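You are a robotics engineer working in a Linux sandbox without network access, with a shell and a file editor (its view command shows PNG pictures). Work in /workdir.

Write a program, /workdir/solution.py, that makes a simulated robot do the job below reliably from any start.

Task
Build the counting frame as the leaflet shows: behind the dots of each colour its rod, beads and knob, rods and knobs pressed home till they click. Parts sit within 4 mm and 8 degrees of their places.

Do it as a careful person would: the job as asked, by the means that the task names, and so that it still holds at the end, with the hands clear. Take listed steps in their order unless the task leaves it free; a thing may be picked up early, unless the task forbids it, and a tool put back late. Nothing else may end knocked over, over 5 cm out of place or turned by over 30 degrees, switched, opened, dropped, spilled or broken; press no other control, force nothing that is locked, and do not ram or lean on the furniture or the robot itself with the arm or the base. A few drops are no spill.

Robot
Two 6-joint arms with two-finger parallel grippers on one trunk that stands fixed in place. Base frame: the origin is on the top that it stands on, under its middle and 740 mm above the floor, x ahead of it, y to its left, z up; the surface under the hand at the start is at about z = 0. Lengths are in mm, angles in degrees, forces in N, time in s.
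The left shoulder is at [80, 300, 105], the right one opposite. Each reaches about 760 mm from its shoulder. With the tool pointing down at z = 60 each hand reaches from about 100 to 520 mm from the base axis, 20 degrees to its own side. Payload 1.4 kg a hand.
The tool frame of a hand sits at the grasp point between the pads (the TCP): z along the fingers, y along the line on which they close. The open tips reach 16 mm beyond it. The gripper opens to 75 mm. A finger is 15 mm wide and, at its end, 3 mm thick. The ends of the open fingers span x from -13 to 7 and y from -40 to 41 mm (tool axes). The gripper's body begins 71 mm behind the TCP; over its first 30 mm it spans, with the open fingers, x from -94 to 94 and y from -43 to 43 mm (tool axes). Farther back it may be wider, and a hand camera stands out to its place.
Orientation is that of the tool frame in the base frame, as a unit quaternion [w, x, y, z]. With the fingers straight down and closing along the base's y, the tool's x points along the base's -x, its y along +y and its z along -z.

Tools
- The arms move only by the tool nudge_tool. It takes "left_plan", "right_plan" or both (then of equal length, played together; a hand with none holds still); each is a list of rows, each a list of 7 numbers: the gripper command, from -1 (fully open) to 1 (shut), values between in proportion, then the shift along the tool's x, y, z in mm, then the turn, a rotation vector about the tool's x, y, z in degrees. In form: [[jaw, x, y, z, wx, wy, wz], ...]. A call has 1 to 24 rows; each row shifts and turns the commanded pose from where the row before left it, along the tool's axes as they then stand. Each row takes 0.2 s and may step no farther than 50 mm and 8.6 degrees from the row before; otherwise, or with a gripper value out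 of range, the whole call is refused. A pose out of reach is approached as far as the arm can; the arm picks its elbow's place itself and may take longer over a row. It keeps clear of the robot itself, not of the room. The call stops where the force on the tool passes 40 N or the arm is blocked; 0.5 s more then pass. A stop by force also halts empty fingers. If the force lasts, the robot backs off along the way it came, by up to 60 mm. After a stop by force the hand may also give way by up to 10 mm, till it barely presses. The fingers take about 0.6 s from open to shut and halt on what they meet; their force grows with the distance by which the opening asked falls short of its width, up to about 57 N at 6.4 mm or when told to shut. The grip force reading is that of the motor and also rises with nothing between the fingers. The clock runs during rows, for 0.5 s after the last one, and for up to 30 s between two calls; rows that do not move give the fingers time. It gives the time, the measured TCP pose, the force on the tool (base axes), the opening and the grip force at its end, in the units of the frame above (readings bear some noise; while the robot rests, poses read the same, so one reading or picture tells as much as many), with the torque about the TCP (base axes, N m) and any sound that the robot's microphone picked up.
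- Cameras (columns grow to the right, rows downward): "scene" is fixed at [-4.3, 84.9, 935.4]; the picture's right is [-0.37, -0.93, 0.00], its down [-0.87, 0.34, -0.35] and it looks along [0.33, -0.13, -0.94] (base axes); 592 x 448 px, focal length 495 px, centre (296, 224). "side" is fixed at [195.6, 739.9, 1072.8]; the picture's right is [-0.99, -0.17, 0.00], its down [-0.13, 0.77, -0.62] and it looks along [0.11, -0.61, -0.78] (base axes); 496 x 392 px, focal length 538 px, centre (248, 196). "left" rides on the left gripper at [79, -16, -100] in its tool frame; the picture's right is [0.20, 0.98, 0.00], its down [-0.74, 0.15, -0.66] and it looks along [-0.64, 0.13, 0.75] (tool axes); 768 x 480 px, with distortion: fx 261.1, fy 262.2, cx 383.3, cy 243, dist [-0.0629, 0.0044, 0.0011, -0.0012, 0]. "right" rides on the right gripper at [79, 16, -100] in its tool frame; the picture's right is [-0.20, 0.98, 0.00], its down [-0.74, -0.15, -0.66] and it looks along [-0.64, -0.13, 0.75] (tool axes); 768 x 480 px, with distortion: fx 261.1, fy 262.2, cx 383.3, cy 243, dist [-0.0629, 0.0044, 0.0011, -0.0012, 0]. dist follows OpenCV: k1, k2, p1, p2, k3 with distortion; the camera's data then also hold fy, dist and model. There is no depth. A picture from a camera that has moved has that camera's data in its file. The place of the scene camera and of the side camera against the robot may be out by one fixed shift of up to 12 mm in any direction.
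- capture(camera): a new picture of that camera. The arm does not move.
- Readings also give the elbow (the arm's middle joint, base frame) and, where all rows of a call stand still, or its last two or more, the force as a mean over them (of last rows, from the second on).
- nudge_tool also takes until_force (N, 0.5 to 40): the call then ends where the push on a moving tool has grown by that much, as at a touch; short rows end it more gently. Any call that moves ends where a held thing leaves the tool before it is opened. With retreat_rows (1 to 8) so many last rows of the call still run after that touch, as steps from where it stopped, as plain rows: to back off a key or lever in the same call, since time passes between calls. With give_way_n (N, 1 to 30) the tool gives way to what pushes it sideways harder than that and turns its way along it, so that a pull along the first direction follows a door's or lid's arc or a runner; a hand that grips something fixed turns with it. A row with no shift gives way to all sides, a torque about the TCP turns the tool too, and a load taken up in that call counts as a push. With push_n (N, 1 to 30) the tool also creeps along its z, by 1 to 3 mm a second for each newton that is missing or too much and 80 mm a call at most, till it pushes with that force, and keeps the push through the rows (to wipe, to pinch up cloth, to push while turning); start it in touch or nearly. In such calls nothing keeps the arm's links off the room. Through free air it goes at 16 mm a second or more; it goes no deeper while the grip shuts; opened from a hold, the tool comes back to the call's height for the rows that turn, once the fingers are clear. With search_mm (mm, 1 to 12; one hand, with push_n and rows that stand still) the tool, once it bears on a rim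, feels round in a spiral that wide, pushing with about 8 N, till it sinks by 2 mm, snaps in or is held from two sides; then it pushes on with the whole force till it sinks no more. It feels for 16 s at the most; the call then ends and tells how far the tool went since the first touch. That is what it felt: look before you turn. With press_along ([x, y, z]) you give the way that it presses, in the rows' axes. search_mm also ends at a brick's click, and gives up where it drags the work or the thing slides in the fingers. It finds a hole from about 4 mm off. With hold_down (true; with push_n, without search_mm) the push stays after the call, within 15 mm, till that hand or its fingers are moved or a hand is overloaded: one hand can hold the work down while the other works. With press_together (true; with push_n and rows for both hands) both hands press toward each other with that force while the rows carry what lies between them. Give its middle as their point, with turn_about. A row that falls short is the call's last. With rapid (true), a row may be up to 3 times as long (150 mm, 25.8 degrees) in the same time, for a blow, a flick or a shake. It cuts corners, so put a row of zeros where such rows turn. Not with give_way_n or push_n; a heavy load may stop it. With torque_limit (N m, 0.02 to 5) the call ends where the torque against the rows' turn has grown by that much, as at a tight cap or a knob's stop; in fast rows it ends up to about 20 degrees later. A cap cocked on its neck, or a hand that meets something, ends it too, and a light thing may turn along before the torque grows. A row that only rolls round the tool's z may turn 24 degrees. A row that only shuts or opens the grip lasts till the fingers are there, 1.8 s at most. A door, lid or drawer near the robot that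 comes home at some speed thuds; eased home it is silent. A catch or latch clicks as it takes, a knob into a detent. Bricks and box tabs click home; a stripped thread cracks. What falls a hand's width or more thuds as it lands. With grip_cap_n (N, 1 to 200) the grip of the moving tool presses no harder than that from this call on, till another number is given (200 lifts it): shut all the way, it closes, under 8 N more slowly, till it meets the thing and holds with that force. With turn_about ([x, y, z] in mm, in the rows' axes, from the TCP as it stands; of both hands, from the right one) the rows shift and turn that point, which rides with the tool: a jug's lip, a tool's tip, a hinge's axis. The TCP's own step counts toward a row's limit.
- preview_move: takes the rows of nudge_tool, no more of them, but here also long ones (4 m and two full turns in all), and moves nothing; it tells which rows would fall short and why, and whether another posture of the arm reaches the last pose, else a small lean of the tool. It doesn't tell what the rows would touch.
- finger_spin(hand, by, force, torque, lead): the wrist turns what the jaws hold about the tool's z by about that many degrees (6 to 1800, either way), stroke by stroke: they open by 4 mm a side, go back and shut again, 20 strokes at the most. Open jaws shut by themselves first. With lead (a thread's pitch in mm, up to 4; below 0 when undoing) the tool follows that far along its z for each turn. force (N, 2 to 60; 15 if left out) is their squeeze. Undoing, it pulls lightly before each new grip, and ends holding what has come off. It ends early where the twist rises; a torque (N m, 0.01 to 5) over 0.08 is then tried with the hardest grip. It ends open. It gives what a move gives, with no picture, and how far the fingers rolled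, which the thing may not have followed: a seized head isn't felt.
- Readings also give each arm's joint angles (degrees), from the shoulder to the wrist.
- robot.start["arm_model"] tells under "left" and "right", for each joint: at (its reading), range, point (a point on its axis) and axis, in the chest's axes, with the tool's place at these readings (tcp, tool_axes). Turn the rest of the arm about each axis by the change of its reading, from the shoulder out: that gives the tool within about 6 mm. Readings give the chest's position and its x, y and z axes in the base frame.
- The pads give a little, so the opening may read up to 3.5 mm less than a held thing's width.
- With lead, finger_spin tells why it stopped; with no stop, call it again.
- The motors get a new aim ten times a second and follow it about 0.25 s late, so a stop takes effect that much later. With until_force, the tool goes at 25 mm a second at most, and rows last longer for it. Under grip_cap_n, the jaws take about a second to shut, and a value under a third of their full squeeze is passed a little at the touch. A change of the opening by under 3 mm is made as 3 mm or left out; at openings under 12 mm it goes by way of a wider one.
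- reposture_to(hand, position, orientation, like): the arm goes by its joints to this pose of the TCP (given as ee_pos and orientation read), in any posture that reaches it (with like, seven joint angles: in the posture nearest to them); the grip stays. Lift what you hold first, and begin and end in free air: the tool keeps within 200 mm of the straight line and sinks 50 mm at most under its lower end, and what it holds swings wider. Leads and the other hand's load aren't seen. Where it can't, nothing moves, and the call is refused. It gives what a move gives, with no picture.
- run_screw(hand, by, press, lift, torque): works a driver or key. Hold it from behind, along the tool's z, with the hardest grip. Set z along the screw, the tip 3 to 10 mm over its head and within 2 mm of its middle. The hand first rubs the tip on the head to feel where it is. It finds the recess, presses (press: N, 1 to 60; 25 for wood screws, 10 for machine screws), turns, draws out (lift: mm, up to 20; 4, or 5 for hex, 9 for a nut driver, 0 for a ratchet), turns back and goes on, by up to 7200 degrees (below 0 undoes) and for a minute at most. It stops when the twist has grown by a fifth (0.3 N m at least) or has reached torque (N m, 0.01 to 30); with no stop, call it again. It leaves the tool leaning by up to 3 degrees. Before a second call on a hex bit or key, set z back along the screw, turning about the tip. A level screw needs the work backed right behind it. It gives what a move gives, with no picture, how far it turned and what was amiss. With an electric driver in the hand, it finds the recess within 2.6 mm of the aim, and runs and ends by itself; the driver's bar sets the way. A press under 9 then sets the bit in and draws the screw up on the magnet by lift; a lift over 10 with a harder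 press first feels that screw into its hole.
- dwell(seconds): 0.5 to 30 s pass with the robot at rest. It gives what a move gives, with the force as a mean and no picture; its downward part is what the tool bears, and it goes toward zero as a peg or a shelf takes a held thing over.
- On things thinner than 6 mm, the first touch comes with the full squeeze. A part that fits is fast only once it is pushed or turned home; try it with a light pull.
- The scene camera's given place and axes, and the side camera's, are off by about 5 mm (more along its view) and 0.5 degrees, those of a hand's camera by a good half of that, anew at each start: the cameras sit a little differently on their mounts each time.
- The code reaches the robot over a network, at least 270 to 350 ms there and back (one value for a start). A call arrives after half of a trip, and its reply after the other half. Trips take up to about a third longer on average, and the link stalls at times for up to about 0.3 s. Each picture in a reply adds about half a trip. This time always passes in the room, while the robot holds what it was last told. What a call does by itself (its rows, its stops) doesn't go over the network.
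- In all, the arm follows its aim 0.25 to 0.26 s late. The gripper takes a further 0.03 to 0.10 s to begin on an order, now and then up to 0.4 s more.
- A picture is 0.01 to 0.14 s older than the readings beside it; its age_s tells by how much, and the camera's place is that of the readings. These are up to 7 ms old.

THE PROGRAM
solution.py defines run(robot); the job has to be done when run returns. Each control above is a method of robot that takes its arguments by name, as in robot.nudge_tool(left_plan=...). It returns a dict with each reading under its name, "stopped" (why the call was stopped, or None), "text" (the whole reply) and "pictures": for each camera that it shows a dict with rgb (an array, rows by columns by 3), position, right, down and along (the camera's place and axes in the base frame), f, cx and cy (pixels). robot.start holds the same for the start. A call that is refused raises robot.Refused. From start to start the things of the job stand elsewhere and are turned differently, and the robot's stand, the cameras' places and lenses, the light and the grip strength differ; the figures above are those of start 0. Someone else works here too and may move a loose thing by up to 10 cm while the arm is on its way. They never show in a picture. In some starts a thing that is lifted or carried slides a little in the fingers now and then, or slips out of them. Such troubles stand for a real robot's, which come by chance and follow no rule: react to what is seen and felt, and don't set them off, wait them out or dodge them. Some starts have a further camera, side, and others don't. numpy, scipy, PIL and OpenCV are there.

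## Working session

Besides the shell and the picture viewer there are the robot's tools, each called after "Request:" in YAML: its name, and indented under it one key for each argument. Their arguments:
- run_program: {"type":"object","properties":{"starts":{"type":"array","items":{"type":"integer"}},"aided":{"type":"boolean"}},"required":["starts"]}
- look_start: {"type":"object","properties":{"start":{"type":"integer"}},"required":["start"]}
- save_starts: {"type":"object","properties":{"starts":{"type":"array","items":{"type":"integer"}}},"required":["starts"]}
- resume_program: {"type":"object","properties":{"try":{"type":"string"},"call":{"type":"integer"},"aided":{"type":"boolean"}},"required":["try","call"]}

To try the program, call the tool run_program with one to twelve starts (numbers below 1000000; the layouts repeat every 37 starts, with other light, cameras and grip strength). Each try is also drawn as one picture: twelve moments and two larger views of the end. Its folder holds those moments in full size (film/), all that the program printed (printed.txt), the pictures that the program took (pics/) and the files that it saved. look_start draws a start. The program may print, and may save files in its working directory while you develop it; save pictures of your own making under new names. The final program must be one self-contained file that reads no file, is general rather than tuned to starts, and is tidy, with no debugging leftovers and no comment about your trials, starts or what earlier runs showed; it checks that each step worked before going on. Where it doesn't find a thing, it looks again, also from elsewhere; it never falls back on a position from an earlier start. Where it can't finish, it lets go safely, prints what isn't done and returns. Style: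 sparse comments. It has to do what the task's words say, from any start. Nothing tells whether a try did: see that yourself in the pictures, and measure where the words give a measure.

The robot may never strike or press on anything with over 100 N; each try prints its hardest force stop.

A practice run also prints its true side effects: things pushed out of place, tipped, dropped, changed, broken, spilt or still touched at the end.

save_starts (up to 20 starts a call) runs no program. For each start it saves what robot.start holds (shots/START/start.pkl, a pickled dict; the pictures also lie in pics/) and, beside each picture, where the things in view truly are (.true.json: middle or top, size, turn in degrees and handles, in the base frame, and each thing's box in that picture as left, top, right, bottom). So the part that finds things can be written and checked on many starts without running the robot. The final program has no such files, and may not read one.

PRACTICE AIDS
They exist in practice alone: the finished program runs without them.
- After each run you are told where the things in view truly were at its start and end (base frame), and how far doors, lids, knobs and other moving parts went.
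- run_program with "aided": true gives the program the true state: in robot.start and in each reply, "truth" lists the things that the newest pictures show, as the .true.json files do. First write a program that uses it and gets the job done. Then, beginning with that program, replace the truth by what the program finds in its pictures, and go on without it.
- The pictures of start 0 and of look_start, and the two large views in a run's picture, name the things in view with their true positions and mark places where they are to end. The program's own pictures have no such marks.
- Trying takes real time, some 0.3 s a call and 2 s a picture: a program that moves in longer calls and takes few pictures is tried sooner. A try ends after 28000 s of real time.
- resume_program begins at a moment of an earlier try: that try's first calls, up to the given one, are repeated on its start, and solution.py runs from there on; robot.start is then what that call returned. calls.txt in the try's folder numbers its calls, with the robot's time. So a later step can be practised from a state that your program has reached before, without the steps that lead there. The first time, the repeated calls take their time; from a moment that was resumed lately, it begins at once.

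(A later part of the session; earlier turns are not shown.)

```bash
cd /workdir && cat p2_vision.py
```

```text
# ---------------------------------------------------------------- the parts (mm)

COLOURS = ("red", "yellow", "green", "blue")
BASE_HALF, BASE_TOP = np.array([145.0, 55.0]), 36.0
HOLE_RADIUS, HOLE_DEPTH = 6.3, 21.0
DOT_RADIUS, DOT_STEP, DOT_ROW = 4.7, 13.2, -37.0
ROD_RADIUS, PEG_RADIUS, PEG_LENGTH = 6.0, 4.0, 12.0
BEAD_RADIUS, BEAD_CORE, BEAD_HEIGHT, BORE_RADIUS = 22.5, 7.0, 34.0, 8.0
KNOB_RADIUS = 14.6
TRAY_FLOOR, RACK_FLOOR, RACK_TOP = 5.0, 9.0, 35.0


def socket(colour):
    return np.array([70.0 * COLOURS.index(colour) - 105, 7, BASE_TOP])


def beads_for(colour):
    return COLOURS.index(colour) + 1


def rod_length(colour):
    return HOLE_DEPTH + BEAD_HEIGHT * beads_for(colour) + PEG_LENGTH


def dots(colour):
    n = beads_for(colour)
    return np.array([[socket(colour)[0] + (i - (n - 1) / 2) * DOT_STEP, DOT_ROW, BASE_TOP] for i in range(n)])


def lattice(*axes):
    """All combinations of values; each axis is given as (reach, step)."""
    values = [np.arange(-round(reach / step), round(reach / step) + 1) * step for reach, step in axes]
    return np.array(list(itertools.product(*values)), float)


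def spokes(n):
    a = np.arange(n) * 2 * np.pi / n
    return np.stack([np.cos(a), np.sin(a), 0 * a], 1)


# An outline is a list of (kind of pixel inside, points, outward normals), as seen from an eye.

def disc_outline(kind, centre, radius, n):
    return [(kind, centre + radius * spokes(n), spokes(n))]


def round_outline(kind, eye, centre, radius, half_height, core=0.0, n=60):
    sight = centre - eye
    across = spokes(n) @ align(UP, unit(sight)).T
    axes = np.array([radius - core, radius - core, half_height])
    lean = np.full((n, 1), radius / max(norm(sight), 2 * radius))
    for _ in range(3):
        N = across * np.sqrt(1 - lean ** 2) - unit(sight) * lean
        P = core * unit(N * [1, 1, 0]) + axes * unit(axes * N)
        lean = (P * N).sum(1, keepdims=True) / max(norm(sight), 2 * radius)
    return [(kind, centre + P, N)]


def bead_outline(colour, eye, centre=np.zeros(3)):
    return round_outline(colour, eye, centre, BEAD_RADIUS, BEAD_HEIGHT / 2, BEAD_CORE)


def knob_outline(colour, eye, centre=np.zeros(3)):
    return round_outline(colour, eye, centre, KNOB_RADIUS, KNOB_RADIUS, n=48)


def tube_outline(kind, eye, foot, radius, low, high, ends, step=2.5):
    flat = (eye - foot) * [1, 1, 0]
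    toward, s = unit(flat), min(radius / max(norm(flat), 1e-6), 1.0)
    heights = np.arange(low + 1.5, high - 1, step)[:, None] * UP
    out = []
    for side in (-1, 1):
        N = toward * s + side * np.sqrt(1 - s * s) * np.cross(UP, toward)
        out.append((kind, foot + radius * N + heights, np.tile(N, (len(heights), 1))))
    for z, way in ends:
        ring = spokes(12) @ turn(2, heading(toward)).T
        N = ring[(ring @ toward) * (1 if (eye[2] - foot[2] - z) * way < 0 else -1) > 0.4]
        out.append((kind, foot + z * UP + radius * N, N))
    return out


def peg_outline(colour, eye, top=np.zeros(3)):
    neck = top - PEG_LENGTH * UP
    rim = neck + unit((eye - top) * [1, 1, 0]) * (PEG_RADIUS if eye[2] > neck[2] else ROD_RADIUS)
    return tube_outline("wood", eye, top, PEG_RADIUS, 2 - PEG_LENGTH, 0, [(0, 1)] * 2, 1.5) + [
        (colour, np.tile(rim, (6, 1)), np.tile(UP, (6, 1)))]


def rod_outline(colour, eye, foot=np.zeros(3), low=0.0, high=None):
    """A rod with its foot at this place, of whose shaft only the stretch from low to high shows."""
    length = rod_length(colour)
    return (tube_outline(colour, eye, foot, ROD_RADIUS, low, high or length - PEG_LENGTH, [(low, -1)] * 2)
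            + peg_outline(colour, eye, foot + length * UP))


def board_outline(eye, open_holes):
    out = []
    for axis, side in itertools.product((0, 1), (-1, 1)):
        along = np.arange(5 - BASE_HALF[1 - axis], BASE_HALF[1 - axis] - 4, 4.0)
        P = np.zeros((len(along), 3))
        P[:, 1 - axis], P[:, axis] = along, side * BASE_HALF[axis]
        P[:, 2] = 0 if eye[axis] * side > BASE_HALF[axis] else BASE_TOP
        out.append(("wood", P, np.tile(side * np.eye(3)[axis], (len(P), 1))))
    for colour in COLOURS:
        if colour in open_holes:
            out += disc_outline("hole", socket(colour), HOLE_RADIUS, 16)
        for dot in dots(colour):
            out += disc_outline(colour, dot, DOT_RADIUS, 8)
    return out


# A finger, level by level: z, the x of its slanting back, its inner and its outer y from the pad.
FINGER = np.array([[14, -6, 0.6, 2.5], [0, -17, 0.2, 4.9], [-13.7, -27, 0.7, 7.3], [-43, -58, 3, 19.8],
                   [-55, -80, 3.5, 24.6], [-68, -94, 3.5, 24.6]])
FINGER_FRONT = 7.0


def finger_at(z):
    return [np.interp(-z, -FINGER[:, 0], FINGER[:, i]) for i in (1, 2, 3)]


def finger_outline(width):
    out = []
    z = np.arange(11.0, -44, -2)
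    back, inner, outer = finger_at(z)
    for side in (-1, 1):
        way = np.tile([0.0, side, 0], (len(z), 1))
        out.append(("dark", np.c_[0 * z + FINGER_FRONT, side * (width / 2 + outer), z], way))
        out.append(("dark", np.c_[back, side * (width / 2 + inner), z][z > -30], -way[z > -30]))
        out.append(("dark", np.tile([FINGER_FRONT, side * (width / 2 + 1.4), 13.7], (4, 1)), np.tile(UP, (4, 1))))
    return out


def hand_hulls(width):
    hulls = [np.array(list(itertools.product((-94, 7), (-62, 62), (-62, -99))), float)]
    for side, i in itertools.product((-1, 1), range(len(FINGER) - 1)):
        hulls.append(np.array([[x, side * (width / 2 + y), z] for z, back, inner, outer in FINGER[i:i + 2]
                               for x in (back, FINGER_FRONT) for y in (inner, outer)]))
    return hulls


def string(a, b, radius, step):
    """Balls (x, y, z, radius) in a row from a to b."""
    a, b = np.asarray(a, float), np.asarray(b, float)
    P = np.linspace(a, b, 2 + int(norm(b - a) / step))
    return np.c_[P, np.full(len(P), radius)]


def moved(T, balls):
    return np.c_[apply(T, balls[:, :3]), balls[:, 3]]


@functools.lru_cache(None)
def hand_balls(width, camera):
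    balls, camera = [], np.array(camera)
    for side, z in itertools.product((-1, 1), np.arange(13.0, -66, -8.5)):
        back, inner, outer = finger_at(z)
        r, y = (outer - inner) / 2, side * (width + inner + outer) / 2
        balls.append(string([back + r, y, z], [FINGER_FRONT - r, y, z], r, 9 + r))
    for y, z in itertools.product(np.linspace(-37, 37, 6), (-72, -90)):
        balls.append(string([-86, y, z], [-1, y, z], 10, 16))
    return np.vstack(balls + [string([-45, 0, -110], [-45, 0, -200], 33, 25),
                              string([-10, 0, -135], camera + [10, 0, -14], 12, 16), [[*camera + [10, 0, -12], 25]]])


class Part:
    """A rod, bead or knob. T is the pose of a rod's foot, or of the middle of a bead or knob."""
    RADIUS = {"rod": ROD_RADIUS, "bead": BEAD_RADIUS, "knob": KNOB_RADIUS}
    BELOW = {"rod": 0.0, "bead": BEAD_HEIGHT / 2, "knob": KNOB_RADIUS}

    def __init__(self, kind, colour, T=np.eye(4)):
        self.kind, self.colour, self.T = kind, colour, T
        self.name, self.radius, self.below = colour + " " + kind, self.RADIUS[kind], self.BELOW[kind]

    @property
    def place(self):
        return self.T[:3, 3]

    def at(self, T):
        return Part(self.kind, self.colour, T)

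    def outline(self, eye):
        return {"rod": rod_outline, "bead": bead_outline, "knob": knob_outline}[self.kind](self.colour, eye)

    def balls(self):
        if self.kind == "rod":
            return moved(self.T, string(5 * UP, (rod_length(self.colour) - 5) * UP, ROD_RADIUS + 0.5, 8))
        return np.array([[*self.place, self.radius]])

    def hull(self, eye):
        return apply(self.T, np.vstack([P for _, P, _ in self.outline(apply(inv(self.T), eye))]))


# ---------------------------------------------------------------- pictures

CELL = 3.0
GROUND = np.stack(np.meshgrid(np.arange(20, 620, CELL), np.arange(-800, 560, CELL), [0.0], indexing="ij"), -1)[:, :, 0]


class Fit:
    """A fitted pose, in the camera's frame (X) and the base frame (T), and how many outline points bear it out."""

    def __init__(self, X, T, information, seen, found):
        self.X, self.T, self.information, self.seen, self.found = X, T, information, seen.sum(), found.sum()
        self.share, self.shown = self.found / max(self.seen, 1), seen.mean()


class View:
    """A picture, its pixels sorted into kinds, and outlines fitted to it."""

    def __init__(self, picture):
        self.focal = np.array([picture["f"], picture.get("fy", picture["f"])])
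        self.middle = np.array([picture["cx"], picture["cy"]]) - 0.5
        self.dist = np.array(picture.get("dist", np.zeros(5)), float)
        axes = np.c_[picture["right"], picture["down"], picture["along"]]
        self.T = pose(picture["position"], Rotation.from_matrix(axes).as_matrix())
        self.raw = picture["rgb"]  #DBG
        self.rgb = cv2.GaussianBlur(np.asarray(picture["rgb"], np.float32), (0, 0), 0.6)
        log, value = np.log(self.rgb + 8), self.rgb.max(2)
        r, b = log[..., 0] - log[..., 1], log[..., 2] - log[..., 1]
        self.chroma = np.dstack([r, b])
        maps = {"red": ramp(r, 0.5, 0.8) * ramp(b, -0.75, -0.55),
                "yellow": ramp(-b, 0.7, 1.0) * ramp(r, -0.15, 0) * ramp(-r, -0.7, -0.5),
                "green": ramp(-r, 0.25, 0.5) * ramp(-b, 0.1, 0.3),
                "blue": ramp(b - r, 0.05, 0.5) * ramp(b, -0.05, 0.12),
                "dark": 1.5 * np.log(160 / np.clip(value, 30, 160)),
                "hole": 1 - ramp(value / cv2.medianBlur(value.astype(np.uint8), 61).clip(1), 0.5, 0.8)}
        maps["wood"] = ramp(r - b, 0.28, 0.42) * ramp(r, 0.03, 0.11) * (1 - maps["red"]) * (1 - maps["yellow"])
        self.maps = {kind: m.astype(np.float32) for kind, m in maps.items()}
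        self.shape, self.soft = value.shape, {}
        self.clear = np.ones(self.shape, np.float32)

    def pixel(self, P):
        z = np.maximum(P[..., 2], 1e-3)
        x, y = P[..., 0] / z, P[..., 1] / z
        k1, k2, p1, p2, _ = self.dist
        r2 = np.minimum(x * x + y * y, 9)
        gain = 1 + k1 * r2 + k2 * r2 * r2
        u = x * gain + 2 * p1 * x * y + p2 * (r2 + 2 * x * x)
        v = y * gain + p1 * (r2 + 2 * y * y) + 2 * p2 * x * y
        return np.clip(np.stack([u, v], -1) * self.focal + self.middle, -3000, 3000)

    def project(self, points):
        return self.pixel(apply(inv(self.T), points))

    @staticmethod
    def sample(image, uv):
        uv = np.asarray(uv, np.float32)
        flat = uv.reshape(-1, uv.shape[-2], 2)
        return cv2.remap(image, flat, None, cv2.INTER_LINEAR).reshape(uv.shape[:-1] + image.shape[2:])

    def ground(self, image, z):
        """The image as a map of the table, for things at this height."""
        return self.sample(image, self.project(GROUND + z * UP))

    def hide(self, hulls, margin=2):
        """Leave out the pixels that these convex things (points in the base frame) cover."""
        mask = np.ones(self.shape, np.uint8)
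        for P in hulls:
            P = apply(inv(self.T), P)
            P = P[P[:, 2] > 5]
            if len(P) > 2:
                cv2.fillConvexPoly(mask, cv2.convexHull(np.rint(self.pixel(P)).astype(np.int32)), 0)
        view = copy.copy(self)
        view.clear = self.clear * cv2.erode(mask, np.ones((2 * margin + 1,) * 2))
        return view

    def whole(self):
        view = copy.copy(self)
        view.clear = np.ones_like(self.clear)
        return view

    def without(self, parts):
        return self.hide([part.hull(self.T[:3, 3]) for part in parts])

    def edges(self, kind, P, N, reach):
        """How far outward the true edge lies from each outline point, and how a shift of the point moves it."""
        uv = self.pixel(P)
        along = unit(self.pixel(P + 0.1 * unit(np.cross(N, P))) - uv)
        out = along[:, ::-1] * [1, -1]
        slope = np.stack([((self.pixel(P + 0.01 * e) - uv) * out).sum(1) * 100 for e in np.eye(3)], 1)
        flip = np.sign((slope * N).sum(1))[:, None]
        out, slope = out * flip, slope * flip
        steps, k = np.arange(-reach - 2.5, reach + 2.6, 0.5), 5
        inside = self.sample(self.maps[kind], uv[:, None] + steps[:, None] * out[:, None])
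        total = np.cumsum(np.pad(inside, ((0, 0), (1, 0))), 1)
        i = np.arange(k, len(steps) - k)
        contrast = (total[:, i] - total[:, i - k] - total[:, i + k + 1] + total[:, i + 1]) / k
        best = np.argmax(contrast - 0.15 * abs(steps[i]) / reach, 1)
        offset, near = steps[i][best], np.arange(-2.5, 2.6, 0.5)
        for _ in range(2):
            spots = uv[:, None] + (offset[:, None] + near)[..., None] * out[:, None]
            colours = self.sample(self.rgb, spots) ** 2 / 128
            a, b = colours[:, :2].mean(1), colours[:, -2:].mean(1)
            noise = 9 * np.eye(3) + 0.02 * (a[:, :, None] * a[:, None] + b[:, :, None] * b[:, None])
            probe = np.linalg.solve(noise, (a - b)[..., None])[..., 0]
            mix = ((colours - b[:, None]) * probe[:, None]).sum(2) / np.maximum(((a - b) * probe).sum(1), 1e-3)[:, None]
            offset = offset + np.clip((np.clip(mix[:, 1:-1], -0.1, 1.1).mean(1) - 0.5) * 4.5, -1.5, 1.5)
        seen = (self.sample(self.clear, uv[:, None] + near[:, None] * out[:, None]).min(1) > 0.99) & (P[:, 2] > 20)
        found = seen & (contrast.max(1) > 0.35) & (self.sample(self.clear, spots).min(1) > 0.99)
        return offset, slope, seen, found

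    def fit(self, outline, T, spread, guesses=None, reaches=(6, 4, 2, 2), gap=3, swell=0.02):
        """Lay outline(eye) on the picture's edges, starting from the best of the guesses.

        spread is the doubt in the pose T (mm, degrees), swell that in how fat the thing looks (pixels)."""
        prior = np.diag(np.r_[spread, swell] ** -2.0)
        X = X0 = inv(self.T) @ T
        if guesses is not None:
            X = self.best_of(outline, inv(self.T) @ guesses, gap)
        for reach in reaches:
            parts, rows = {}, []
            for kind, P, N in outline(inv(X)[:3, 3]):
                parts.setdefault(kind, []).append(np.c_[P, N])
            for kind, pieces in parts.items():
                P, N = np.hsplit(np.vstack(pieces), 2)
                if len(P):
                    offset, slope, seen, found = self.edges(kind, apply(X, P), N @ X[:3, :3].T, reach)
                    slope = slope @ X[:3, :3]
                    rows.append(np.c_[slope, np.radians(np.cross(P, slope)), np.ones(len(P)), offset, seen, found])
            rows = np.vstack(rows)
            J, (offset, seen, found) = rows[:, :7], rows[:, 7:].T
            drift, x = np.r_[twist(inv(X0) @ X), 0], np.zeros(7)
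            for k in range(8):
                weight = found / (1 + ((offset - J @ x) / max(0.8, reach * 0.85 ** k)) ** 2) ** 2
                information = J.T @ (J * weight[:, None])
                x = np.linalg.solve(information + prior, J.T @ (weight * offset) - prior @ drift)
            X = X @ pose(x[:3], rotation(x[3:6]))
        self.swell = x[6], np.sqrt(np.average((offset - J @ x) ** 2, weights=weight + 1e-9))  #DBG
        return Fit(X, self.T @ X, information[:6, :6], seen, found * (abs(offset - J @ x) < 1.3))

    def best_of(self, outline, poses, gap):
        """The pose, of many near one another, at which the outline matches best."""
        score = 0
        for kind, P, N in outline(inv(poses[len(poses) // 2])[:3, 3]):
            if len(P):
                if kind not in self.soft:
                    self.soft[kind] = cv2.GaussianBlur(self.maps[kind], (0, 0), 1.5)
                a, b = (self.pixel((P + N * d) @ poses[:, :3, :3].transpose(0, 2, 1) + poses[:, None, :3, 3])
                        for d in (-gap, gap))
                step = np.tanh(self.sample(self.soft[kind], a) - self.sample(self.soft[kind], b))
                score = score + (step * self.sample(self.clear, a) * self.sample(self.clear, b)).sum(1)
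        return poses[np.argmax(score)]


def flat(x, y, yaw):
    return pose(np.stack([x, y, 0 * np.asarray(x)], -1), turn(2, yaw))


def on_table(T):
    return flat(T[0, 3], T[1, 3], heading(T[:3, 0]))


def around(T, reach, step, swing=(0, 1)):
    """Poses on the level round T, and turned by up to the swing."""
    return T @ flat(*lattice((reach, step), (reach, step), swing).T)


def peaks(score, least, most):
    """Cells of the highest local peaks of a map."""
    cells = np.argwhere((score >= cv2.dilate(score, np.ones((9, 9)))) & (score > least))
    return [tuple(cell) for cell in sorted(cells, key=lambda cell: -score[tuple(cell)])[:most]]


def blur(image, mm):
    return cv2.GaussianBlur(image, (0, 0), mm / CELL)


def sight_racked(view, rod, lean=3.0):
    """Fit a rod that stands in the rack, where it can lean a little."""
    sunk = RACK_TOP - RACK_FLOOR
    T, G = rod.T @ pose(sunk * UP), lattice((10, 2), (10, 2), (lean, 3), (lean, 3))
    guesses = T @ pose(G[:, :3] * [1, 1, 0], turn(0, G[:, 2]) @ turn(1, G[:, 3]))
    fit = view.fit(lambda eye: rod_outline(rod.colour, eye, -sunk * UP, sunk), T, [8, 8, 1, lean, lean, 0.01], guesses, swell=1)
    fit.T = fit.T @ pose(-sunk * UP)
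    return fit


def sight_loose(view, part, reach=10):
    if part.kind == "rod":
        return sight_racked(view, part, 1.4)
    return view.fit(part.outline, part.T, [8, 8, 2, 0.3, 0.3, 0.01], around(part.T, reach, 2), (5, 3, 2), swell=0.15)


def spot_parts(view):
    """Loose parts in a picture, each with a rating of the sighting."""
    found = []
    for kind, colour in itertools.product(Part.RADIUS, COLOURS):
        part = Part(kind, colour)
        rest = RACK_FLOOR if kind == "rod" else TRAY_FLOOR + part.below
        heights = np.arange(RACK_TOP + 5, rod_length(colour) - 5, 9) if kind == "rod" else [rest]
        painted = np.mean([view.ground(view.maps[colour] * view.clear, z) for z in heights], 0)
        for cell in peaks(blur(painted, 0.6 * part.radius) - blur(painted, 1.5 * part.radius), 0.15, 7):
            T = pose(GROUND[cell] + rest * UP)
            sight = view.T[:3, 3] - T[:3, 3]
            if sight[2] > 0.4 * norm(sight):
                fit = sight_loose(view, part.at(T), 6)
                if fit.shown > 0.55 and fit.share > 0.66 and abs(fit.T[2, 3] - rest) < 7:
                    found.append((fit.share * fit.shown - norm(sight) / 4000, part.at(pose([*fit.T[:2, 3], rest]))))
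    return found


def spot_board(view):
    """Search a picture for the board. Returns the best fit, or None."""
    maps = {kind: blur(view.ground(view.maps[kind], BASE_TOP), 2) for kind in COLOURS + ("wood", "hole")}
    corners = lattice((140, 35), (50, 25), (0, 1))
    rim = corners[(abs(corners[:, :2]) == [140, 50]).any(1)]
    marks = [("wood", rim * [0.97, 0.92, 0], 2.0), ("wood", rim * [1.1, 1.28, 0], -2.0),
             ("hole", np.array([socket(colour) for colour in COLOURS]), 1.0)]
    marks += [(colour, dots(colour), 0.2 * beads_for(colour)) for colour in COLOURS]
    cells = np.argwhere(blur(maps["wood"], 12) > 0.3)
    best, yaws = np.zeros(GROUND.shape[:2], np.float32), np.zeros(GROUND.shape[:2])
    padded = {kind: np.pad(image, 70) for kind, image in maps.items()}
    for yaw in np.arange(0, 360, 2.0):
        score = 0
        for kind, P, weight in marks:
            offsets = np.rint(P @ turn(2, yaw).T / CELL).astype(int)[:, :2] + 70
            stride = [padded[kind].shape[1], 1]
            score = score + weight * padded[kind].take((offsets @ stride)[:, None] + cells @ stride).mean(0)
        better = tuple(cells[score > best[tuple(cells.T)]].T)
        yaws[better] = yaw
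        np.maximum.at(best, tuple(cells.T), score)
    fits = [view.fit(lambda eye: board_outline(eye, COLOURS), flat(*GROUND[cell][:2], yaws[cell]), [8, 8, 4, 1, 1, 3])
            for cell in peaks(best, 1.5, 3)]
    return max([fit for fit in fits if fit.found > 110 and fit.share > 0.5], key=lambda fit: fit.found, default=None)


def spot_wall(view, board):
    """The y of the wall on the right, where the table's colour ends."""
    chroma, clear = view.ground(view.chroma, 0), view.ground(view.clear, 0) > 0.99
    near = clear & (norm(GROUND - board[:3, 3], axis=2) < 220) & (view.ground(view.maps["wood"], 0) < 0.1)
    table = np.median(chroma[near], 0)
    bare = clear & (abs(blur(chroma, 3) - table) < [0.06, 0.15]).all(2)
    return GROUND[0, np.argmax(cv2.erode(bare.astype(np.uint8), np.ones((7, 1))).sum(0) > 15), 1]
```

```bash
cd /workdir && cat p3_arm.py p4_room.py
```

```text
# ---------------------------------------------------------------- the arms

class Trouble(Exception):
    """A step did not work."""


class Arm:
    """One arm. Its methods take true poses and joints; the error model turns them into the motors' own."""
    PARK = np.array([0.0, -28, 74, 60, 0, 0])
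    FRICTION = np.array([0.22, 0.7, 0.35, 0.5, 0.35, 0.3])
    STIFFNESS = np.array([80.0, 80, 80, 10, 10, 10])
    BACKLASH = np.array([0.12, 0, 0, 0, 0, 0])
    # Joint offsets (degrees), sag (degrees per N m), and the camera's turn about and shift against the TCP.
    USUAL = np.r_[np.zeros(6), 0, 0.1, 0.3, 0.4, 0.65, 0, np.zeros(6)]
    DOUBT = np.r_[[3.0] * 6, 1e-3, 0.08, 0.15, 0.3, 0.4, 1e-3, [0.35] * 3, [0.6] * 3]

    def __init__(self, robot, side):
        start = robot.start
        self.robot, self.side = robot, side
        self.kin = Kinematics(start["arm_model"][side], np.array(start["chest position"], float))
        self.errors, self.friction = self.USUAL.copy(), self.FRICTION.copy()
        self.opening, self.held, self.taken = 75.0, None, None
        self.read, self.play = 0.0, np.zeros(6)
        self.take_readings(start)
        self.aim = self.read.copy()
        self.mount = inv(self.kin.forward(self.read)) @ View(start["pictures"][side]).T

    def take_readings(self, reply):
        quaternion = np.roll(reply[self.side + "_orientation"], -1)
        read = self.kin.inverse(pose(reply[self.side + "_ee_pos"], Rotation.from_quat(quaternion).as_matrix()))
        if np.isnan(read).any():
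            read = np.delete(reply[self.side + "_joint angles"], 2) - [0, 0, 0, 0, 90, 0]
        self.read, self.play = read, np.clip(self.play + self.read - read, -self.BACKLASH, self.BACKLASH)
        self.width, self.reply = reply[self.side + "_grip_width"], reply

    def bend(self, q, errors=None):
        errors = self.errors if errors is None else errors
        return errors[:6] + errors[6:12] * self.kin.loads(q)

    def lens(self, errors=None):
        """The camera in the tool's frame."""
        errors = self.errors if errors is None else errors
        return pose(errors[15:], rotation(errors[12:15])) @ self.mount

    @property
    def joints(self):
        lag = self.aim - self.read
        strain = np.radians(lag - np.clip(lag, -1.3 * self.friction, 1.3 * self.friction)) * self.STIFFNESS
        return self.read + self.play + self.bend(self.read) - self.errors[6:12] * strain

    @property
    def tool(self):
        return self.kin.forward(self.joints)

    @property
    def load(self):
        """The held part, in the base frame."""
        return self.held.at(self.tool @ self.held.T)

    def as_read(self, q):
        return q - self.bend(q - self.bend(q))

    def room(self, q):
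        return self.kin.room(q - self.errors[:6])

    def link_balls(self, q):
        """Middles and radii of the balls that cover the arm above its hand."""
        _, P, wrist = self.kin.chain(q)
        shoulder, elbow, pitch, centre = np.moveaxis(P[..., None, :], -3, 0)
        s = np.linspace(0.1, 1, 7)[:, None]
        middles = [shoulder + s * (elbow - shoulder), elbow + s * (pitch - elbow),
                   centre + np.array([[0], [35], [68]]) * wrist[..., None, :, 0]]
        return np.concatenate(middles, -2), np.array([40.0] * 6 + [55, 58] + [48] * 6 + [40] * 3)

    def balls(self, q):
        hand = np.vstack([string([-45, 0, -80], [-45, 0, -170], 70, 50), [[0, 0, -20, 55], [95, 0, -112, 45]]])
        return np.vstack([np.column_stack(self.link_balls(q)), moved(self.kin.forward(q), hand), self.column()])

    def column(self):
        return string(self.kin.foot, self.kin.foot + 105 * UP, 55, 50)

    def send(self, aims, **options):
        """Play these joint aims, one a row."""
        if not (self.kin.room(aims) > -9).all():
            raise Trouble("the %s arm cannot reach there" % self.side)
        jaw = float(np.clip(1 - self.opening / 37.5, -1, 1))
        for i in range(0, len(aims), 24):
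            T = self.kin.forward(np.vstack([self.aim, aims[i:i + 24]]))
            steps = inv(T[:-1]) @ T[1:]
            rows = np.c_[np.full(len(steps), jaw), steps[:, :3, 3], rotvec(steps[:, :3, :3])]
            try:
                self.take_readings(self.robot.nudge_tool(**{self.side + "_plan": rows.tolist()}, **options))
            except self.robot.Refused as refusal:
                self.reset_aim()
                raise Trouble("a move was refused: %s" % refusal)
            self.aim = aims[i:i + 24][-1].copy()
            if self.reply["stopped"]:
                self.aim = self.read.copy()
                raise Trouble("the %s arm was stopped: %s" % (self.side, self.reply["stopped"]))

    def reset_aim(self):
        self.aim = self.read.copy()
        with contextlib.suppress(self.robot.Refused):
            self.take_readings(self.robot.reposture_to(
                hand=self.side, position=list(self.reply[self.side + "_ee_pos"]),
                orientation=list(self.reply[self.side + "_orientation"]),
                like=list(self.reply[self.side + "_joint angles"])))

    def rows_along(self, path, speed):
        """Joints row by row, eased at both ends."""
        path = np.vstack([self.joints, path])
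        if np.isnan(path).any():
            raise Trouble("the %s arm cannot reach there" % self.side)
        T = self.kin.forward(path)
        turned = norm(rotvec(T[:-1, :3, :3].transpose(0, 2, 1) @ T[1:, :3, :3]), axis=1)
        lengths = np.max([norm(np.diff(T[:, :3, 3], axis=0), axis=1), 5.5 * turned,
                          5.5 * abs(np.diff(path, axis=0)).max(1)], 0)
        way = np.r_[0, np.cumsum(lengths + 1e-6)]
        steps = [min(1.5, speed)]
        while 2 * sum(steps) < way[-1]:
            steps.append(min(steps[-1] * 1.5 + 1, speed))
        marks = np.cumsum(steps + steps[::-1]) * way[-1] / (2 * sum(steps))
        return np.stack([np.interp(marks, way, joint) for joint in path.T], 1)

    def led(self, rows):
        """Aims for these rows, each joint led by as much as friction and backlash hold it back, and its last way."""
        rows, rest, aims = self.as_read(rows), self.read + self.play, []
        lead, way = np.clip(self.aim - rest, -self.friction - self.BACKLASH, self.friction + self.BACKLASH), np.zeros(6)
        for q, following in zip(rows, np.vstack([rows[1:], rows[-1]])):
            going = abs(following - rest) > 0.06
            way = np.where(going, np.sign(following - rest), way)
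            lead = np.where(going, way * (self.friction + self.BACKLASH), lead)
            rest = np.where(going, q, rest)
            aims.append(rest + lead)
        return np.array(aims), way

    def follow(self, path, speed=30, free=True):
        """Go along a joint path. In free air, the lag at its end corrects the reckoning of the aim."""
        aims, way = self.led(self.rows_along(path, speed))
        self.send(aims)
        if free:
            surplus = (self.aim - self.read - way * self.friction) * abs(way)
            self.aim -= surplus - 0.3 * np.clip(surplus, -1, 1)
            self.friction = np.clip(self.friction + 0.1 * way * np.clip(surplus, -1, 1),
                                    0.6 * self.FRICTION, 1.5 * self.FRICTION)

    def glide(self, goal, speed=6, free=True):
        """Go the straight way to a pose."""
        here = self.tool
        shift, spin = goal[:3, 3] - here[:3, 3], rotvec(goal[:3, :3] @ here[:3, :3].T)
        s = np.linspace(0, 1, 2 + int(max(norm(shift) / 8, norm(spin) / 3)))[1:, None]
        self.follow(self.kin.inverse(pose(here[:3, 3] + s * shift, rotation(s * spin) @ here[:3, :3])), speed, free)

    def inch(self, point, *stops):
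        """Take this point of the tool through these places by the three stiff joints alone, which is more exact."""
        q, here, rows = self.joints, apply(self.tool, point), []
        for stop in stops:
            rows += list(np.linspace(here, stop, 2 + int(norm(stop - here) / 1.5))[1:]) + [stop]
            here = stop
        rows, path = np.array(rows), np.tile(q, (len(rows), 1))
        for _ in range(3):
            path[:, :3] += (rows - (self.kin.forward(path) @ np.r_[point, 1])[:, :3]) @ inv(self.kin.jacobian(q, point)[:3])
        self.send(np.c_[self.led(path)[0][:, :3], np.tile(self.read[3:], (len(path), 1))])

    def lead_for(self, force, point):
        """Degrees by which the aim must lead each joint for the tool to push with this force at this point."""
        return self.kin.jacobian(self.read, point) @ force * 0.0573 * (57.3 / self.STIFFNESS + self.errors[6:12])

    def grip(self, opening, rows=4, **options):
        self.opening = opening
        self.send(np.tile(self.aim, (rows, 1)), **options)

    def look(self):
        view = View(self.robot.capture(camera=self.side)["pictures"][self.side])
        view.T = self.tool @ self.lens()
        return view.hide([apply(self.tool, P) for P in hand_hulls(self.width)], 3)

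    def find_fingers(self, views):
        """Correct the camera's place on the hand by where the open fingers show."""
        view = View(dict(self.robot.start["pictures"][self.side], rgb=np.mean([v.rgb for v in views], 0)))
        view.T = self.mount
        fit = view.fit(lambda eye: finger_outline(self.width), np.eye(4), [3, 3, 4, 0.02, 0.02, 0.02],
                       pose(lattice((12, 1.2), (12, 1.2), (8, 4))), (5, 3, 2, 2), 1.5)
        if fit.share > 0.4:
            self.mount = inv(fit.X)


def fit_errors(arms, groups):
    """Fit the arms' error models to sightings (arm, joints read, fit), grouped by where the board stood."""
    shots = [(k, *shot) for k, group in enumerate(groups) for shot in group]
    guesses = [on_table(group[0][2].T) for group in groups]
    roots = [np.linalg.cholesky(inv(0.1 * inv(fit.information + 1e-3 * np.eye(6)) + np.diag([0.5] * 3 + [0.015] * 3))).T
             for *_, fit in shots]
    split = 18 * len(arms)

    def unpack(x):
        return ({arm: Arm.USUAL + Arm.DOUBT * e for arm, e in zip(arms, x[:split].reshape(-1, 18))},
                [guess @ flat(*b * [30, 30, 6]) for guess, b in zip(guesses, x[split:].reshape(-1, 3))])

    def misfit(x):
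        (errors, boards), out = unpack(x), [x]
        for (k, arm, q, fit), root in zip(shots, roots):
            camera = arm.kin.forward(q + arm.bend(q, errors[arm])) @ arm.lens(errors[arm])
            out.append(root @ twist(inv(camera @ fit.X) @ boards[k]))
        return np.concatenate(out)

    x = least_squares(misfit, np.zeros(split + 3 * len(groups)), max_nfev=4).x
    x = least_squares(misfit, x, loss="cauchy", f_scale=2.5, max_nfev=6).x
    errors, boards = unpack(x)
    for arm in arms:
        arm.errors = errors[arm]
    return boards[-1]


# ---------------------------------------------------------------- the room

class Room:
    """What stands where, and ways for an arm between it all."""
    POLE = string([0, 0, 20], [-60, 0, 700], 50, 60)
    PACE = np.array([7.0, 7, 6, 4, 3.5, 2])

    def __init__(self, arms):
        self.arms, self.board = arms, None
        self.loose, self.fitted, self.rack = [], [], np.zeros((0, 4))
        self.floor, self.back, self.left, self.right = 195.0, 450.0, 900.0, -430.0
        self.random = np.random.default_rng(0)

    def built(self, colour=None):
        """The parts that sit on the board, in the base frame."""
        return [part.at(self.board @ part.T) for part in self.fitted if colour in (None, part.colour)]

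    def clearance(self, arm, q, opening, held=None, skip=(), low=False):
        """Least gap round the arm at each posture. low: the fingertips and the held part may go down to the work."""
        hand = hand_balls(round(opening), tuple(arm.mount[:3, 3]))
        tips = hand[:, 2] > -16
        if held is not None:
            hand = np.vstack([hand, held.balls()])
            tips = np.r_[tips, np.ones(len(hand) - len(tips), bool)]
        T, (links, radii), n = arm.kin.forward(q), arm.link_balls(q), len(hand)
        P = np.concatenate([hand[:, :3] @ T[:, :3, :3].transpose(0, 2, 1) + T[:, None, :3, 3], links], 1)
        x, y, z = np.moveaxis(P, -1, 0)

        def gap_to(balls, points):
            gaps = cdist(points.reshape(-1, 3), balls[:, :3]) - balls[:, 3]
            return gaps.min(1, initial=999).reshape(points.shape[:2])

        others = [other.balls(Arm.PARK if low else other.joints) + [0, 0, 0, 10] for other in self.arms if other is not arm]
        parts = [part.balls() for part in self.loose if part not in skip]
        parts += [moved(self.board, part.balls()) for part in self.fitted if part not in skip]
        gap = np.min([gap_to(np.vstack([self.POLE] + others + parts), P), y - self.right,
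                      np.maximum((self.back - x) * 0.85 + z * 0.53, np.minimum(z - 270, self.back + 150 - x))], 0)
        own = np.minimum(gap_to(arm.column(), P[:, :n]), norm(P[:, :n, None] - links[:, None, 1:7:2], axis=3).min(2) - 45)
        gap[:, :n] = np.min([gap[:, :n], own, np.maximum(self.left - y, z - 90)[:, :n]], 0)
        beneath = np.minimum(z[:, :n] - self.floor, gap_to(self.rack, P[:, :n]))
        if self.board is not None:
            out = abs(apply(inv(self.board), P[:, :n])) - [*BASE_HALF, BASE_TOP]
            beneath = np.minimum(beneath, norm(np.maximum(out, 0), axis=2) + np.minimum(out.max(2), 0))
        gap[:, :n] = np.minimum(gap[:, :n], np.where(tips & low, 99, beneath))
        return (gap - np.r_[hand[:, 3], radii]).min(1)

    def leg(self, a, b):
        return np.linspace(a, b, 2 + int(norm((b - a) * self.PACE) / 7))

    def waypoints(self, arm, ends):
        points = []
        for q in ends:
            T = arm.kin.forward(q)
            ways = unit(np.array([UP, -T[:3, 2], T[:3, 0] - T[:3, 2], T[:3, 0] * [1, 1, 0]]))
            points += list(arm.kin.inverse(shifted(T, np.vstack([ways * 45, ways * 95]))))
            points += [q - [0, lift, 0, 0, 0, 0] for lift in (8, 18, 35)]
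        mix = self.random.uniform(-0.1, 1.1, (60, 1)).clip(0, 1)
        spread = self.random.uniform([-12, -50, -20, -15, -10, -10], [12, 0, 25, 15, 10, 10], (60, 6))
        points = np.array(points + [Arm.PARK] + list(ends[0] + mix * (ends[1] - ends[0]) + spread))
        return points[arm.room(points) > 2]

    def route(self, arm, goal, opening):
        """The cheapest way to a posture, as legs (joints, least gap); nearness to things costs much."""
        def gaps(q):
            return self.clearance(arm, q, opening, arm.held)

        ends = np.array([arm.joints, goal])
        least = min(4, gaps(ends).min() - 1.5)
        nodes = self.waypoints(arm, ends)
        nodes = np.vstack([ends, nodes[gaps(nodes) > max(least, 4)]])
        cost = cdist(nodes * self.PACE, nodes * self.PACE) + 50
        tight = np.full(cost.shape, np.nan)
        for count in itertools.count():
            # Legs are checked only when a way would use them; unchecked ones grow dearer, so the search ends.
            total, before = dijkstra(cost * np.where(np.isnan(tight), 1.03 ** count, 1), indices=0, return_predecessors=True)
            if np.isinf(total[1]) or count > 400:
                raise Trouble("no free way for the %s arm" % arm.side)
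            way = [1]
            while way[0]:
                way.insert(0, before[way[0]])
            legs = list(zip(way, way[1:]))
            fresh = [leg for leg in legs if np.isnan(tight[leg])]
            if not fresh:
                return [(nodes[j], tight[i, j]) for i, j in legs]
            for i, j in fresh:
                gap = gaps(self.leg(nodes[i], nodes[j]))
                tight[i, j] = tight[j, i] = gap.min()
                cost[i, j] += 0.3 * (np.maximum(24 - gap, 0) ** 2).sum() if gap.min() > least else np.inf
                cost[j, i] = cost[i, j]

    def travel(self, arm, goal):
        opening = arm.width if arm.held else max(arm.opening, arm.width)
        for q, gap in self.route(arm, goal, opening):
            arm.follow(self.leg(arm.joints, q)[1:], np.clip(1.5 * gap, 10, 32))

    def burden(self, arm, poses, opening, held=None, skip=()):
        """How awkward each run of tool poses (runs by rows) is; inf where it cannot be done."""
        q = arm.kin.inverse(poses)
        room, out = arm.room(q).min(1), np.full(len(q), np.inf)
        able = room > 2.5
        if able.any():
            gap = self.clearance(arm, q[able].reshape(-1, 6), opening, held, skip, True).reshape(able.sum(), -1).min(1)
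            out[able] = (np.maximum(20 - gap, 0) ** 2 / 10 + np.maximum(13 - room[able], 0) ** 2 / 12
                         + (abs(q[able, -1, 4:]) @ [0.04, 0.01]) + np.where(gap > 1, 0, np.inf))
        return out

    def lookouts(self, arm, points, reach, steep, level=False):
        """Free postures from which the hand's camera has these points well in view. level: as at work."""
        middle = np.mean(points, 0)
        q = self.random.uniform([-30, -35, 40, 35, -55, -100], [30, 60, 130, 80, 55, 100], (40000, 6))
        q[:, 0] += heading(middle - arm.kin.foot)
        T = arm.kin.forward(q)
        cameras = T @ arm.lens()
        sights = (np.array(points)[:, None] - cameras[:, :3, 3])
        x, y, z = np.einsum("nji,pnj->ipn", cameras[:, :3, :3], sights)
        distance = norm(sights.mean(0), axis=1)
        good = (((abs(x) < 1.1 * z) & (y > -0.8 * z) & (y < 0.15 * z)).all(0) & (-sights.mean(0)[:, 2] > steep * distance)
                & (distance > reach[0]) & (distance < reach[1]) & (T[:, 2, 3] > self.floor + 30) & (arm.room(q) > 8))
        q = q[good & (abs(T[:, 2, 1]) < (0.2 if level else 0.7))][:200]
        return q[self.clearance(arm, q, 75, arm.held) > 20] if len(q) else q

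    def varied(self, postures, count, besides=()):
        """Some of these postures, as unlike one another as may be."""
        chosen = list(besides) or list(postures[:1])
        while len(chosen) < min(count, len(postures)) + len(besides):
            chosen.append(postures[cdist(postures * self.PACE, np.array(chosen) * self.PACE).min(1).argmax()])
        return chosen[len(besides):]
```

```bash
cd /workdir && cat p5_job.py
```

```text
# ---------------------------------------------------------------- the job

OPENING = {"rod": 34.0, "bead": 62.0, "knob": 46.0}
RELEASE = {"rod": 30.0, "bead": 54.0, "knob": 40.0}
SQUEEZE = {"rod": 200, "bead": 3, "knob": 200}
HELD_WIDTH = {"rod": (6, 15), "bead": (28, 48), "knob": (22, 32)}
TILTS, YAWS = np.arange(5.0, 50, 5), np.arange(-180.0, 180, 10)
BEST_TILT = {"rod": 15, "bead": 18, "knob": 12}


def leaflet_steps():
    """Each part at its seat in the board's frame, in the leaflet's order."""
    rods = [Part("rod", c, pose(socket(c) - HOLE_DEPTH * UP)) for c in COLOURS[::-1]]
    beads = [Part("bead", c, pose(socket(c) + (i + 0.5) * BEAD_HEIGHT * UP)) for c in COLOURS for i in range(beads_for(c))]
    knobs = [Part("knob", c, pose(socket(c) + (beads_for(c) * BEAD_HEIGHT + KNOB_RADIUS) * UP)) for c in COLOURS]
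    return rods + beads + knobs


def rod_top(colour):
    return socket(colour) + (rod_length(colour) - HOLE_DEPTH) * UP


def entry(step):
    """Where a part first meets what takes it, in the board's frame."""
    return socket(step.colour) if step.kind == "rod" else rod_top(step.colour) + step.below * UP


def grip_height(part):
    return {"rod": max(rod_length(part.colour) - 50, 47), "bead": 2.0, "knob": 3.5}[part.kind]


def release_height(step, held):
    """A bead is let go where the rod's top comes near the palm."""
    if step.kind != "bead":
        return step.place[2]
    return max(step.place[2] + 2, rod_top(step.colour)[2] - 54 / abs(held.T[2, 2]) - grip_height(step))


def backed(T, back, up):
    """These tool poses, drawn back toward the camera's side and raised."""
    return shifted(T, back * unit(T[..., :3, 0] * [1, 1, 0]) + up * UP)


def grasp_of(part, yaw, tilt):
    return pose(apply(part.T, grip_height(part) * UP), attitude(yaw, tilt))


class Job:
    def __init__(self, robot):
        self.robot = robot
        self.arms = [Arm(robot, side) for side in ("left", "right")]
        self.room, self.steps = Room(self.arms), leaflet_steps()
        self.cameras = [name for name in robot.start["pictures"] if name not in ("left", "right")]
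        self.camera_shift = {name: np.zeros(3) for name in self.cameras}
        self.site, self.vacant, self.sightings = None, [], []

    # ------------------------------------------------------------ finding things

    def overview(self, camera):
        view = View(self.robot.capture(camera=camera)["pictures"][camera])
        view.T = shifted(view.T, self.camera_shift[camera])
        LOG(view, camera)  #DBG
        globe = unit(lattice((1, 1), (1, 1), (1, 1)))
        return view.hide([ball[:3] + ball[3] * globe for arm in self.arms for ball in arm.balls(arm.joints)], 0)

    def park(self, arm):
        if abs(arm.joints - Arm.PARK).max() > 8:
            self.room.travel(arm, Arm.PARK)

    def use(self, arm):
        for other in self.arms:
            if other is not arm:
                self.park(other)

    def fold_arms(self):
        for arm in self.arms:
            here = arm.tool
            outward = here[:3, 3] - arm.kin.foot
            arm.glide(pose(here[:3, 3] * [1, 1, 0] - 50 * unit(outward * [1, 1, 0]) + 260 * UP,
                           attitude(heading(outward), 30)), 20)
            arm.follow([np.r_[arm.joints[0], Arm.PARK[1:]]])
            arm.follow([Arm.PARK])

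    def set_board(self, T):
        self.site, self.room.board = T, on_table(T)
        corners = apply(T, lattice((145, 145), (55, 55), (0, 1)))
        self.room.back = max(self.room.back, corners[:, 0].max() + 10)

    def first_sight(self):
        for camera in self.cameras:
            view = self.overview(camera)
            fit = spot_board(view)
            if fit:
                self.room.right = min(spot_wall(view, fit.T), fit.T[1, 3] - 200)
                return self.set_board(fit.T)
        raise Trouble("the board is not to be seen")

    def board_outline(self, eye):
        taken = [part.colour for part in self.room.fitted]
        return board_outline(eye, [colour for colour in COLOURS if colour not in taken])

    def calibrate(self, low):
        """Look at the board from several postures to learn how far the arms' readings are off."""
        board = self.room.board
        ends = apply(board, [socket("red"), socket("blue")]) if not low else apply(board, [[-50, 0, 36], [50, 0, 36]])
        swings = pose([0, 0, 0], rotation(lattice((3, 0.7), (3, 0.7), (0, 1)) if low else lattice((9, 0.9), (9, 0.9), (3, 3))))
        self.sightings.append([])
        for arm in self.arms[::-1 if low else 1]:
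            self.use(arm)
            views = []
            postures = self.room.lookouts(arm, ends, (130, 330) if low else (200, 450), 0.62, low)
            for q in self.room.varied(postures, 5):
                self.room.travel(arm, q)
                views.append(arm.look())
                fit = views[-1].fit(self.board_outline, board, [15] * 3 + [5] * 3,
                                    views[-1].T @ swings @ inv(views[-1].T) @ board, (10, 6, 4, 2, 2), 4, 0.3)
                if fit.share > 0.5:
                    self.sightings[-1].append((arm, arm.read + arm.play, fit))
            print(arm.side, len(postures), len(self.sightings[-1]), end=' ')  #DBG
            if not low:
                arm.find_fingers(views)
        board = fit_errors(self.arms, self.sightings)
        print('board', twist(inv(self.room.board) @ board)[[0, 1, 5]], 'res', np.array([norm(twist(inv(a.kin.forward(q + a.bend(q)) @ a.lens() @ f.X) @ board)[:3]) for g in self.sightings for a, q, f in g]))  #DBG
        pickle.dump(([[(a.side, q, f.X, f.T, f.information) for a, q, f in g] for g in self.sightings], [a.mount for a in self.arms], {k: v for k, v in self.robot.start.items() if k != 'pictures'}), open('shots.pkl', 'wb'))  #DBG
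        self.set_board(board)

    def survey(self):
        """Find every loose part, by the fixed cameras and by both hands' cameras."""
        room, views = self.room, []
        for arm in self.arms:
            self.park(arm)
        for camera in self.cameras:
            view = self.overview(camera)
            fit = spot_board(view.without(room.built()))
            if fit and not self.camera_shift[camera].any():
                self.camera_shift[camera] = room.board[:3, 3] - fit.T[:3, 3]
                view.T = shifted(view.T, self.camera_shift[camera])
                if camera == self.cameras[0]:
                    room.right = min(spot_wall(view, room.board), room.board[1, 3] - 200)
            views.append(view)
        for arm, side in zip(self.arms, (1, -1)):
            self.use(arm)
            middle = np.array([330, max(room.board[1, 3] + side * 260, room.right + 130), 30])
            for q in room.varied(room.lookouts(arm, middle + [[-110, 0, 0], [130, 0, 40]], (250, 420), 0.7), 3):
                room.travel(arm, q)
                views.append(arm.look())
                LOG(views[-1], 'survey')  #DBG
        self.take_stock([sighting for view in views for sighting in spot_parts(view.without(room.built()))])

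    def take_stock(self, sightings):
        """Keep the best supported sightings, as many of each sort as the leaflet still needs."""
        room, votes = self.room, {}
        for rating, part in sorted(sightings, key=lambda sighting: -sighting[0]):
            same = next((p for p in votes if p.name == part.name and norm(p.place - part.place) < 20), part)
            votes[same] = votes.get(same, 0) + rating ** 2
        room.loose = []
        for step in self.steps[len(room.fitted):]:
            left = max([room.board[1, 3]] + [part.place[1] for part in room.loose])
            fits = [p for p in votes if p.name == step.name and all(norm(p.place - o.place) > 24 for o in room.loose)]
            if fits:
                stray = (lambda p: p.place[1] > left + 50) if step.kind == "knob" else (lambda p: False)
                room.loose.append(max(fits, key=lambda p: votes[p] * (0.2 if stray(p) else 1)))
        places = np.array([part.place for part in room.loose] + [room.board[:3, 3]])
        room.floor, room.back = 24.0, max(room.back, places[:, 0].max() + 35)
        room.left, room.right = places[:, 1].max() + 85, min(room.right, places[:, 1].min() - 45)
        racked = [[*part.place[:2], 7, 28] for part in room.loose if part.kind == "rod"]
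        room.rack = np.vstack([room.rack] + racked)
        print('stock', len(room.loose), [(p.name, round(float(votes[p]), 1)) for p in room.loose if votes[p] < 1], 'rest', [(p.name, round(float(v), 1)) for p, v in votes.items() if p not in room.loose and v > .3], np.array([room.left, room.right, room.back]))  #DBG

    # ------------------------------------------------------------ choosing grasps

    def pick_burdens(self, arm, part):
        """For each tilt and yaw of the hand."""
        grasps = grasp_of(part, YAWS, TILTS[:, None]).reshape(-1, 4, 4)
        away = backed(grasps, 45, 25) if part.kind == "rod" else backed(grasps, 10, 50)
        runs = np.stack([away, shifted(grasps, 30 * UP), grasps], 1)
        return self.room.burden(arm, runs, OPENING[part.kind], skip=[part]).reshape(len(TILTS), -1)

    def placing(self, arm, held, step):
        """The easiest way to fit a held part: burden, tool pose at the entry, and how far to go down from there."""
        poses = pose(apply(self.room.board, entry(step)), turn(2, YAWS)) @ inv(held.T)
        column = [part for part in self.room.fitted if part.colour == step.colour]
        full, ways = entry(step)[2] - release_height(step, held), []
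        for depth in [full] + [full - less for less in (12, 24, 36) if step.kind == "bead" and full - less > 22]:
            runs = np.stack([shifted(poses, z * UP) for z in (16, -depth / 2, -depth)], 1)
            burdens = self.room.burden(arm, runs, RELEASE[step.kind], held, column) + (full - depth) / 4
            ways.append((burdens.min(), poses[burdens.argmin()], depth))
            if burdens.min() < 8:
                break
        return min(ways, key=lambda way: way[0])

    def choose(self, step):
        """The easiest grasp for a step: burden, arm, part, attitude, and a spot to pass it by, if that is easier."""
        def best(arm, part, onward, via=None):
            total = self.pick_burdens(arm, part) + onward[:, None]
            i, j = np.unravel_index(total.argmin(), total.shape)
            return total[i, j], arm, part, attitude(YAWS[j], TILTS[i]), via

        holds = [step.at(inv(grasp_of(step.at(np.eye(4)), 0, tilt))) for tilt in TILTS]
        placing = {arm: np.array([self.placing(arm, held, step)[0] for held in holds])
                   + ((TILTS - BEST_TILT[step.kind]) / 12) ** 2 for arm in self.arms}
        parts = [part for part in self.room.loose if part.name == step.name]
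        options = [best(arm, part, placing[arm]) for arm in self.arms for part in parts]
        if options and step.kind != "rod" and min(option[0] for option in options) > 25:
            spots = [step.at(pose([*xy, TRAY_FLOOR + step.below])) for xy in self.vacant
                     if all(norm(part.place[:2] - xy) > 60 for part in self.room.loose)]
            for spot, arm in itertools.product(spots, self.arms):
                onward = min(best(second, spot, placing[second])[0] for second in self.arms) + 12
                options += [best(arm, part, onward + self.pick_burdens(arm, spot).min(1), spot) for part in parts]
        return min(options, key=lambda option: option[0], default=(np.inf,))
```

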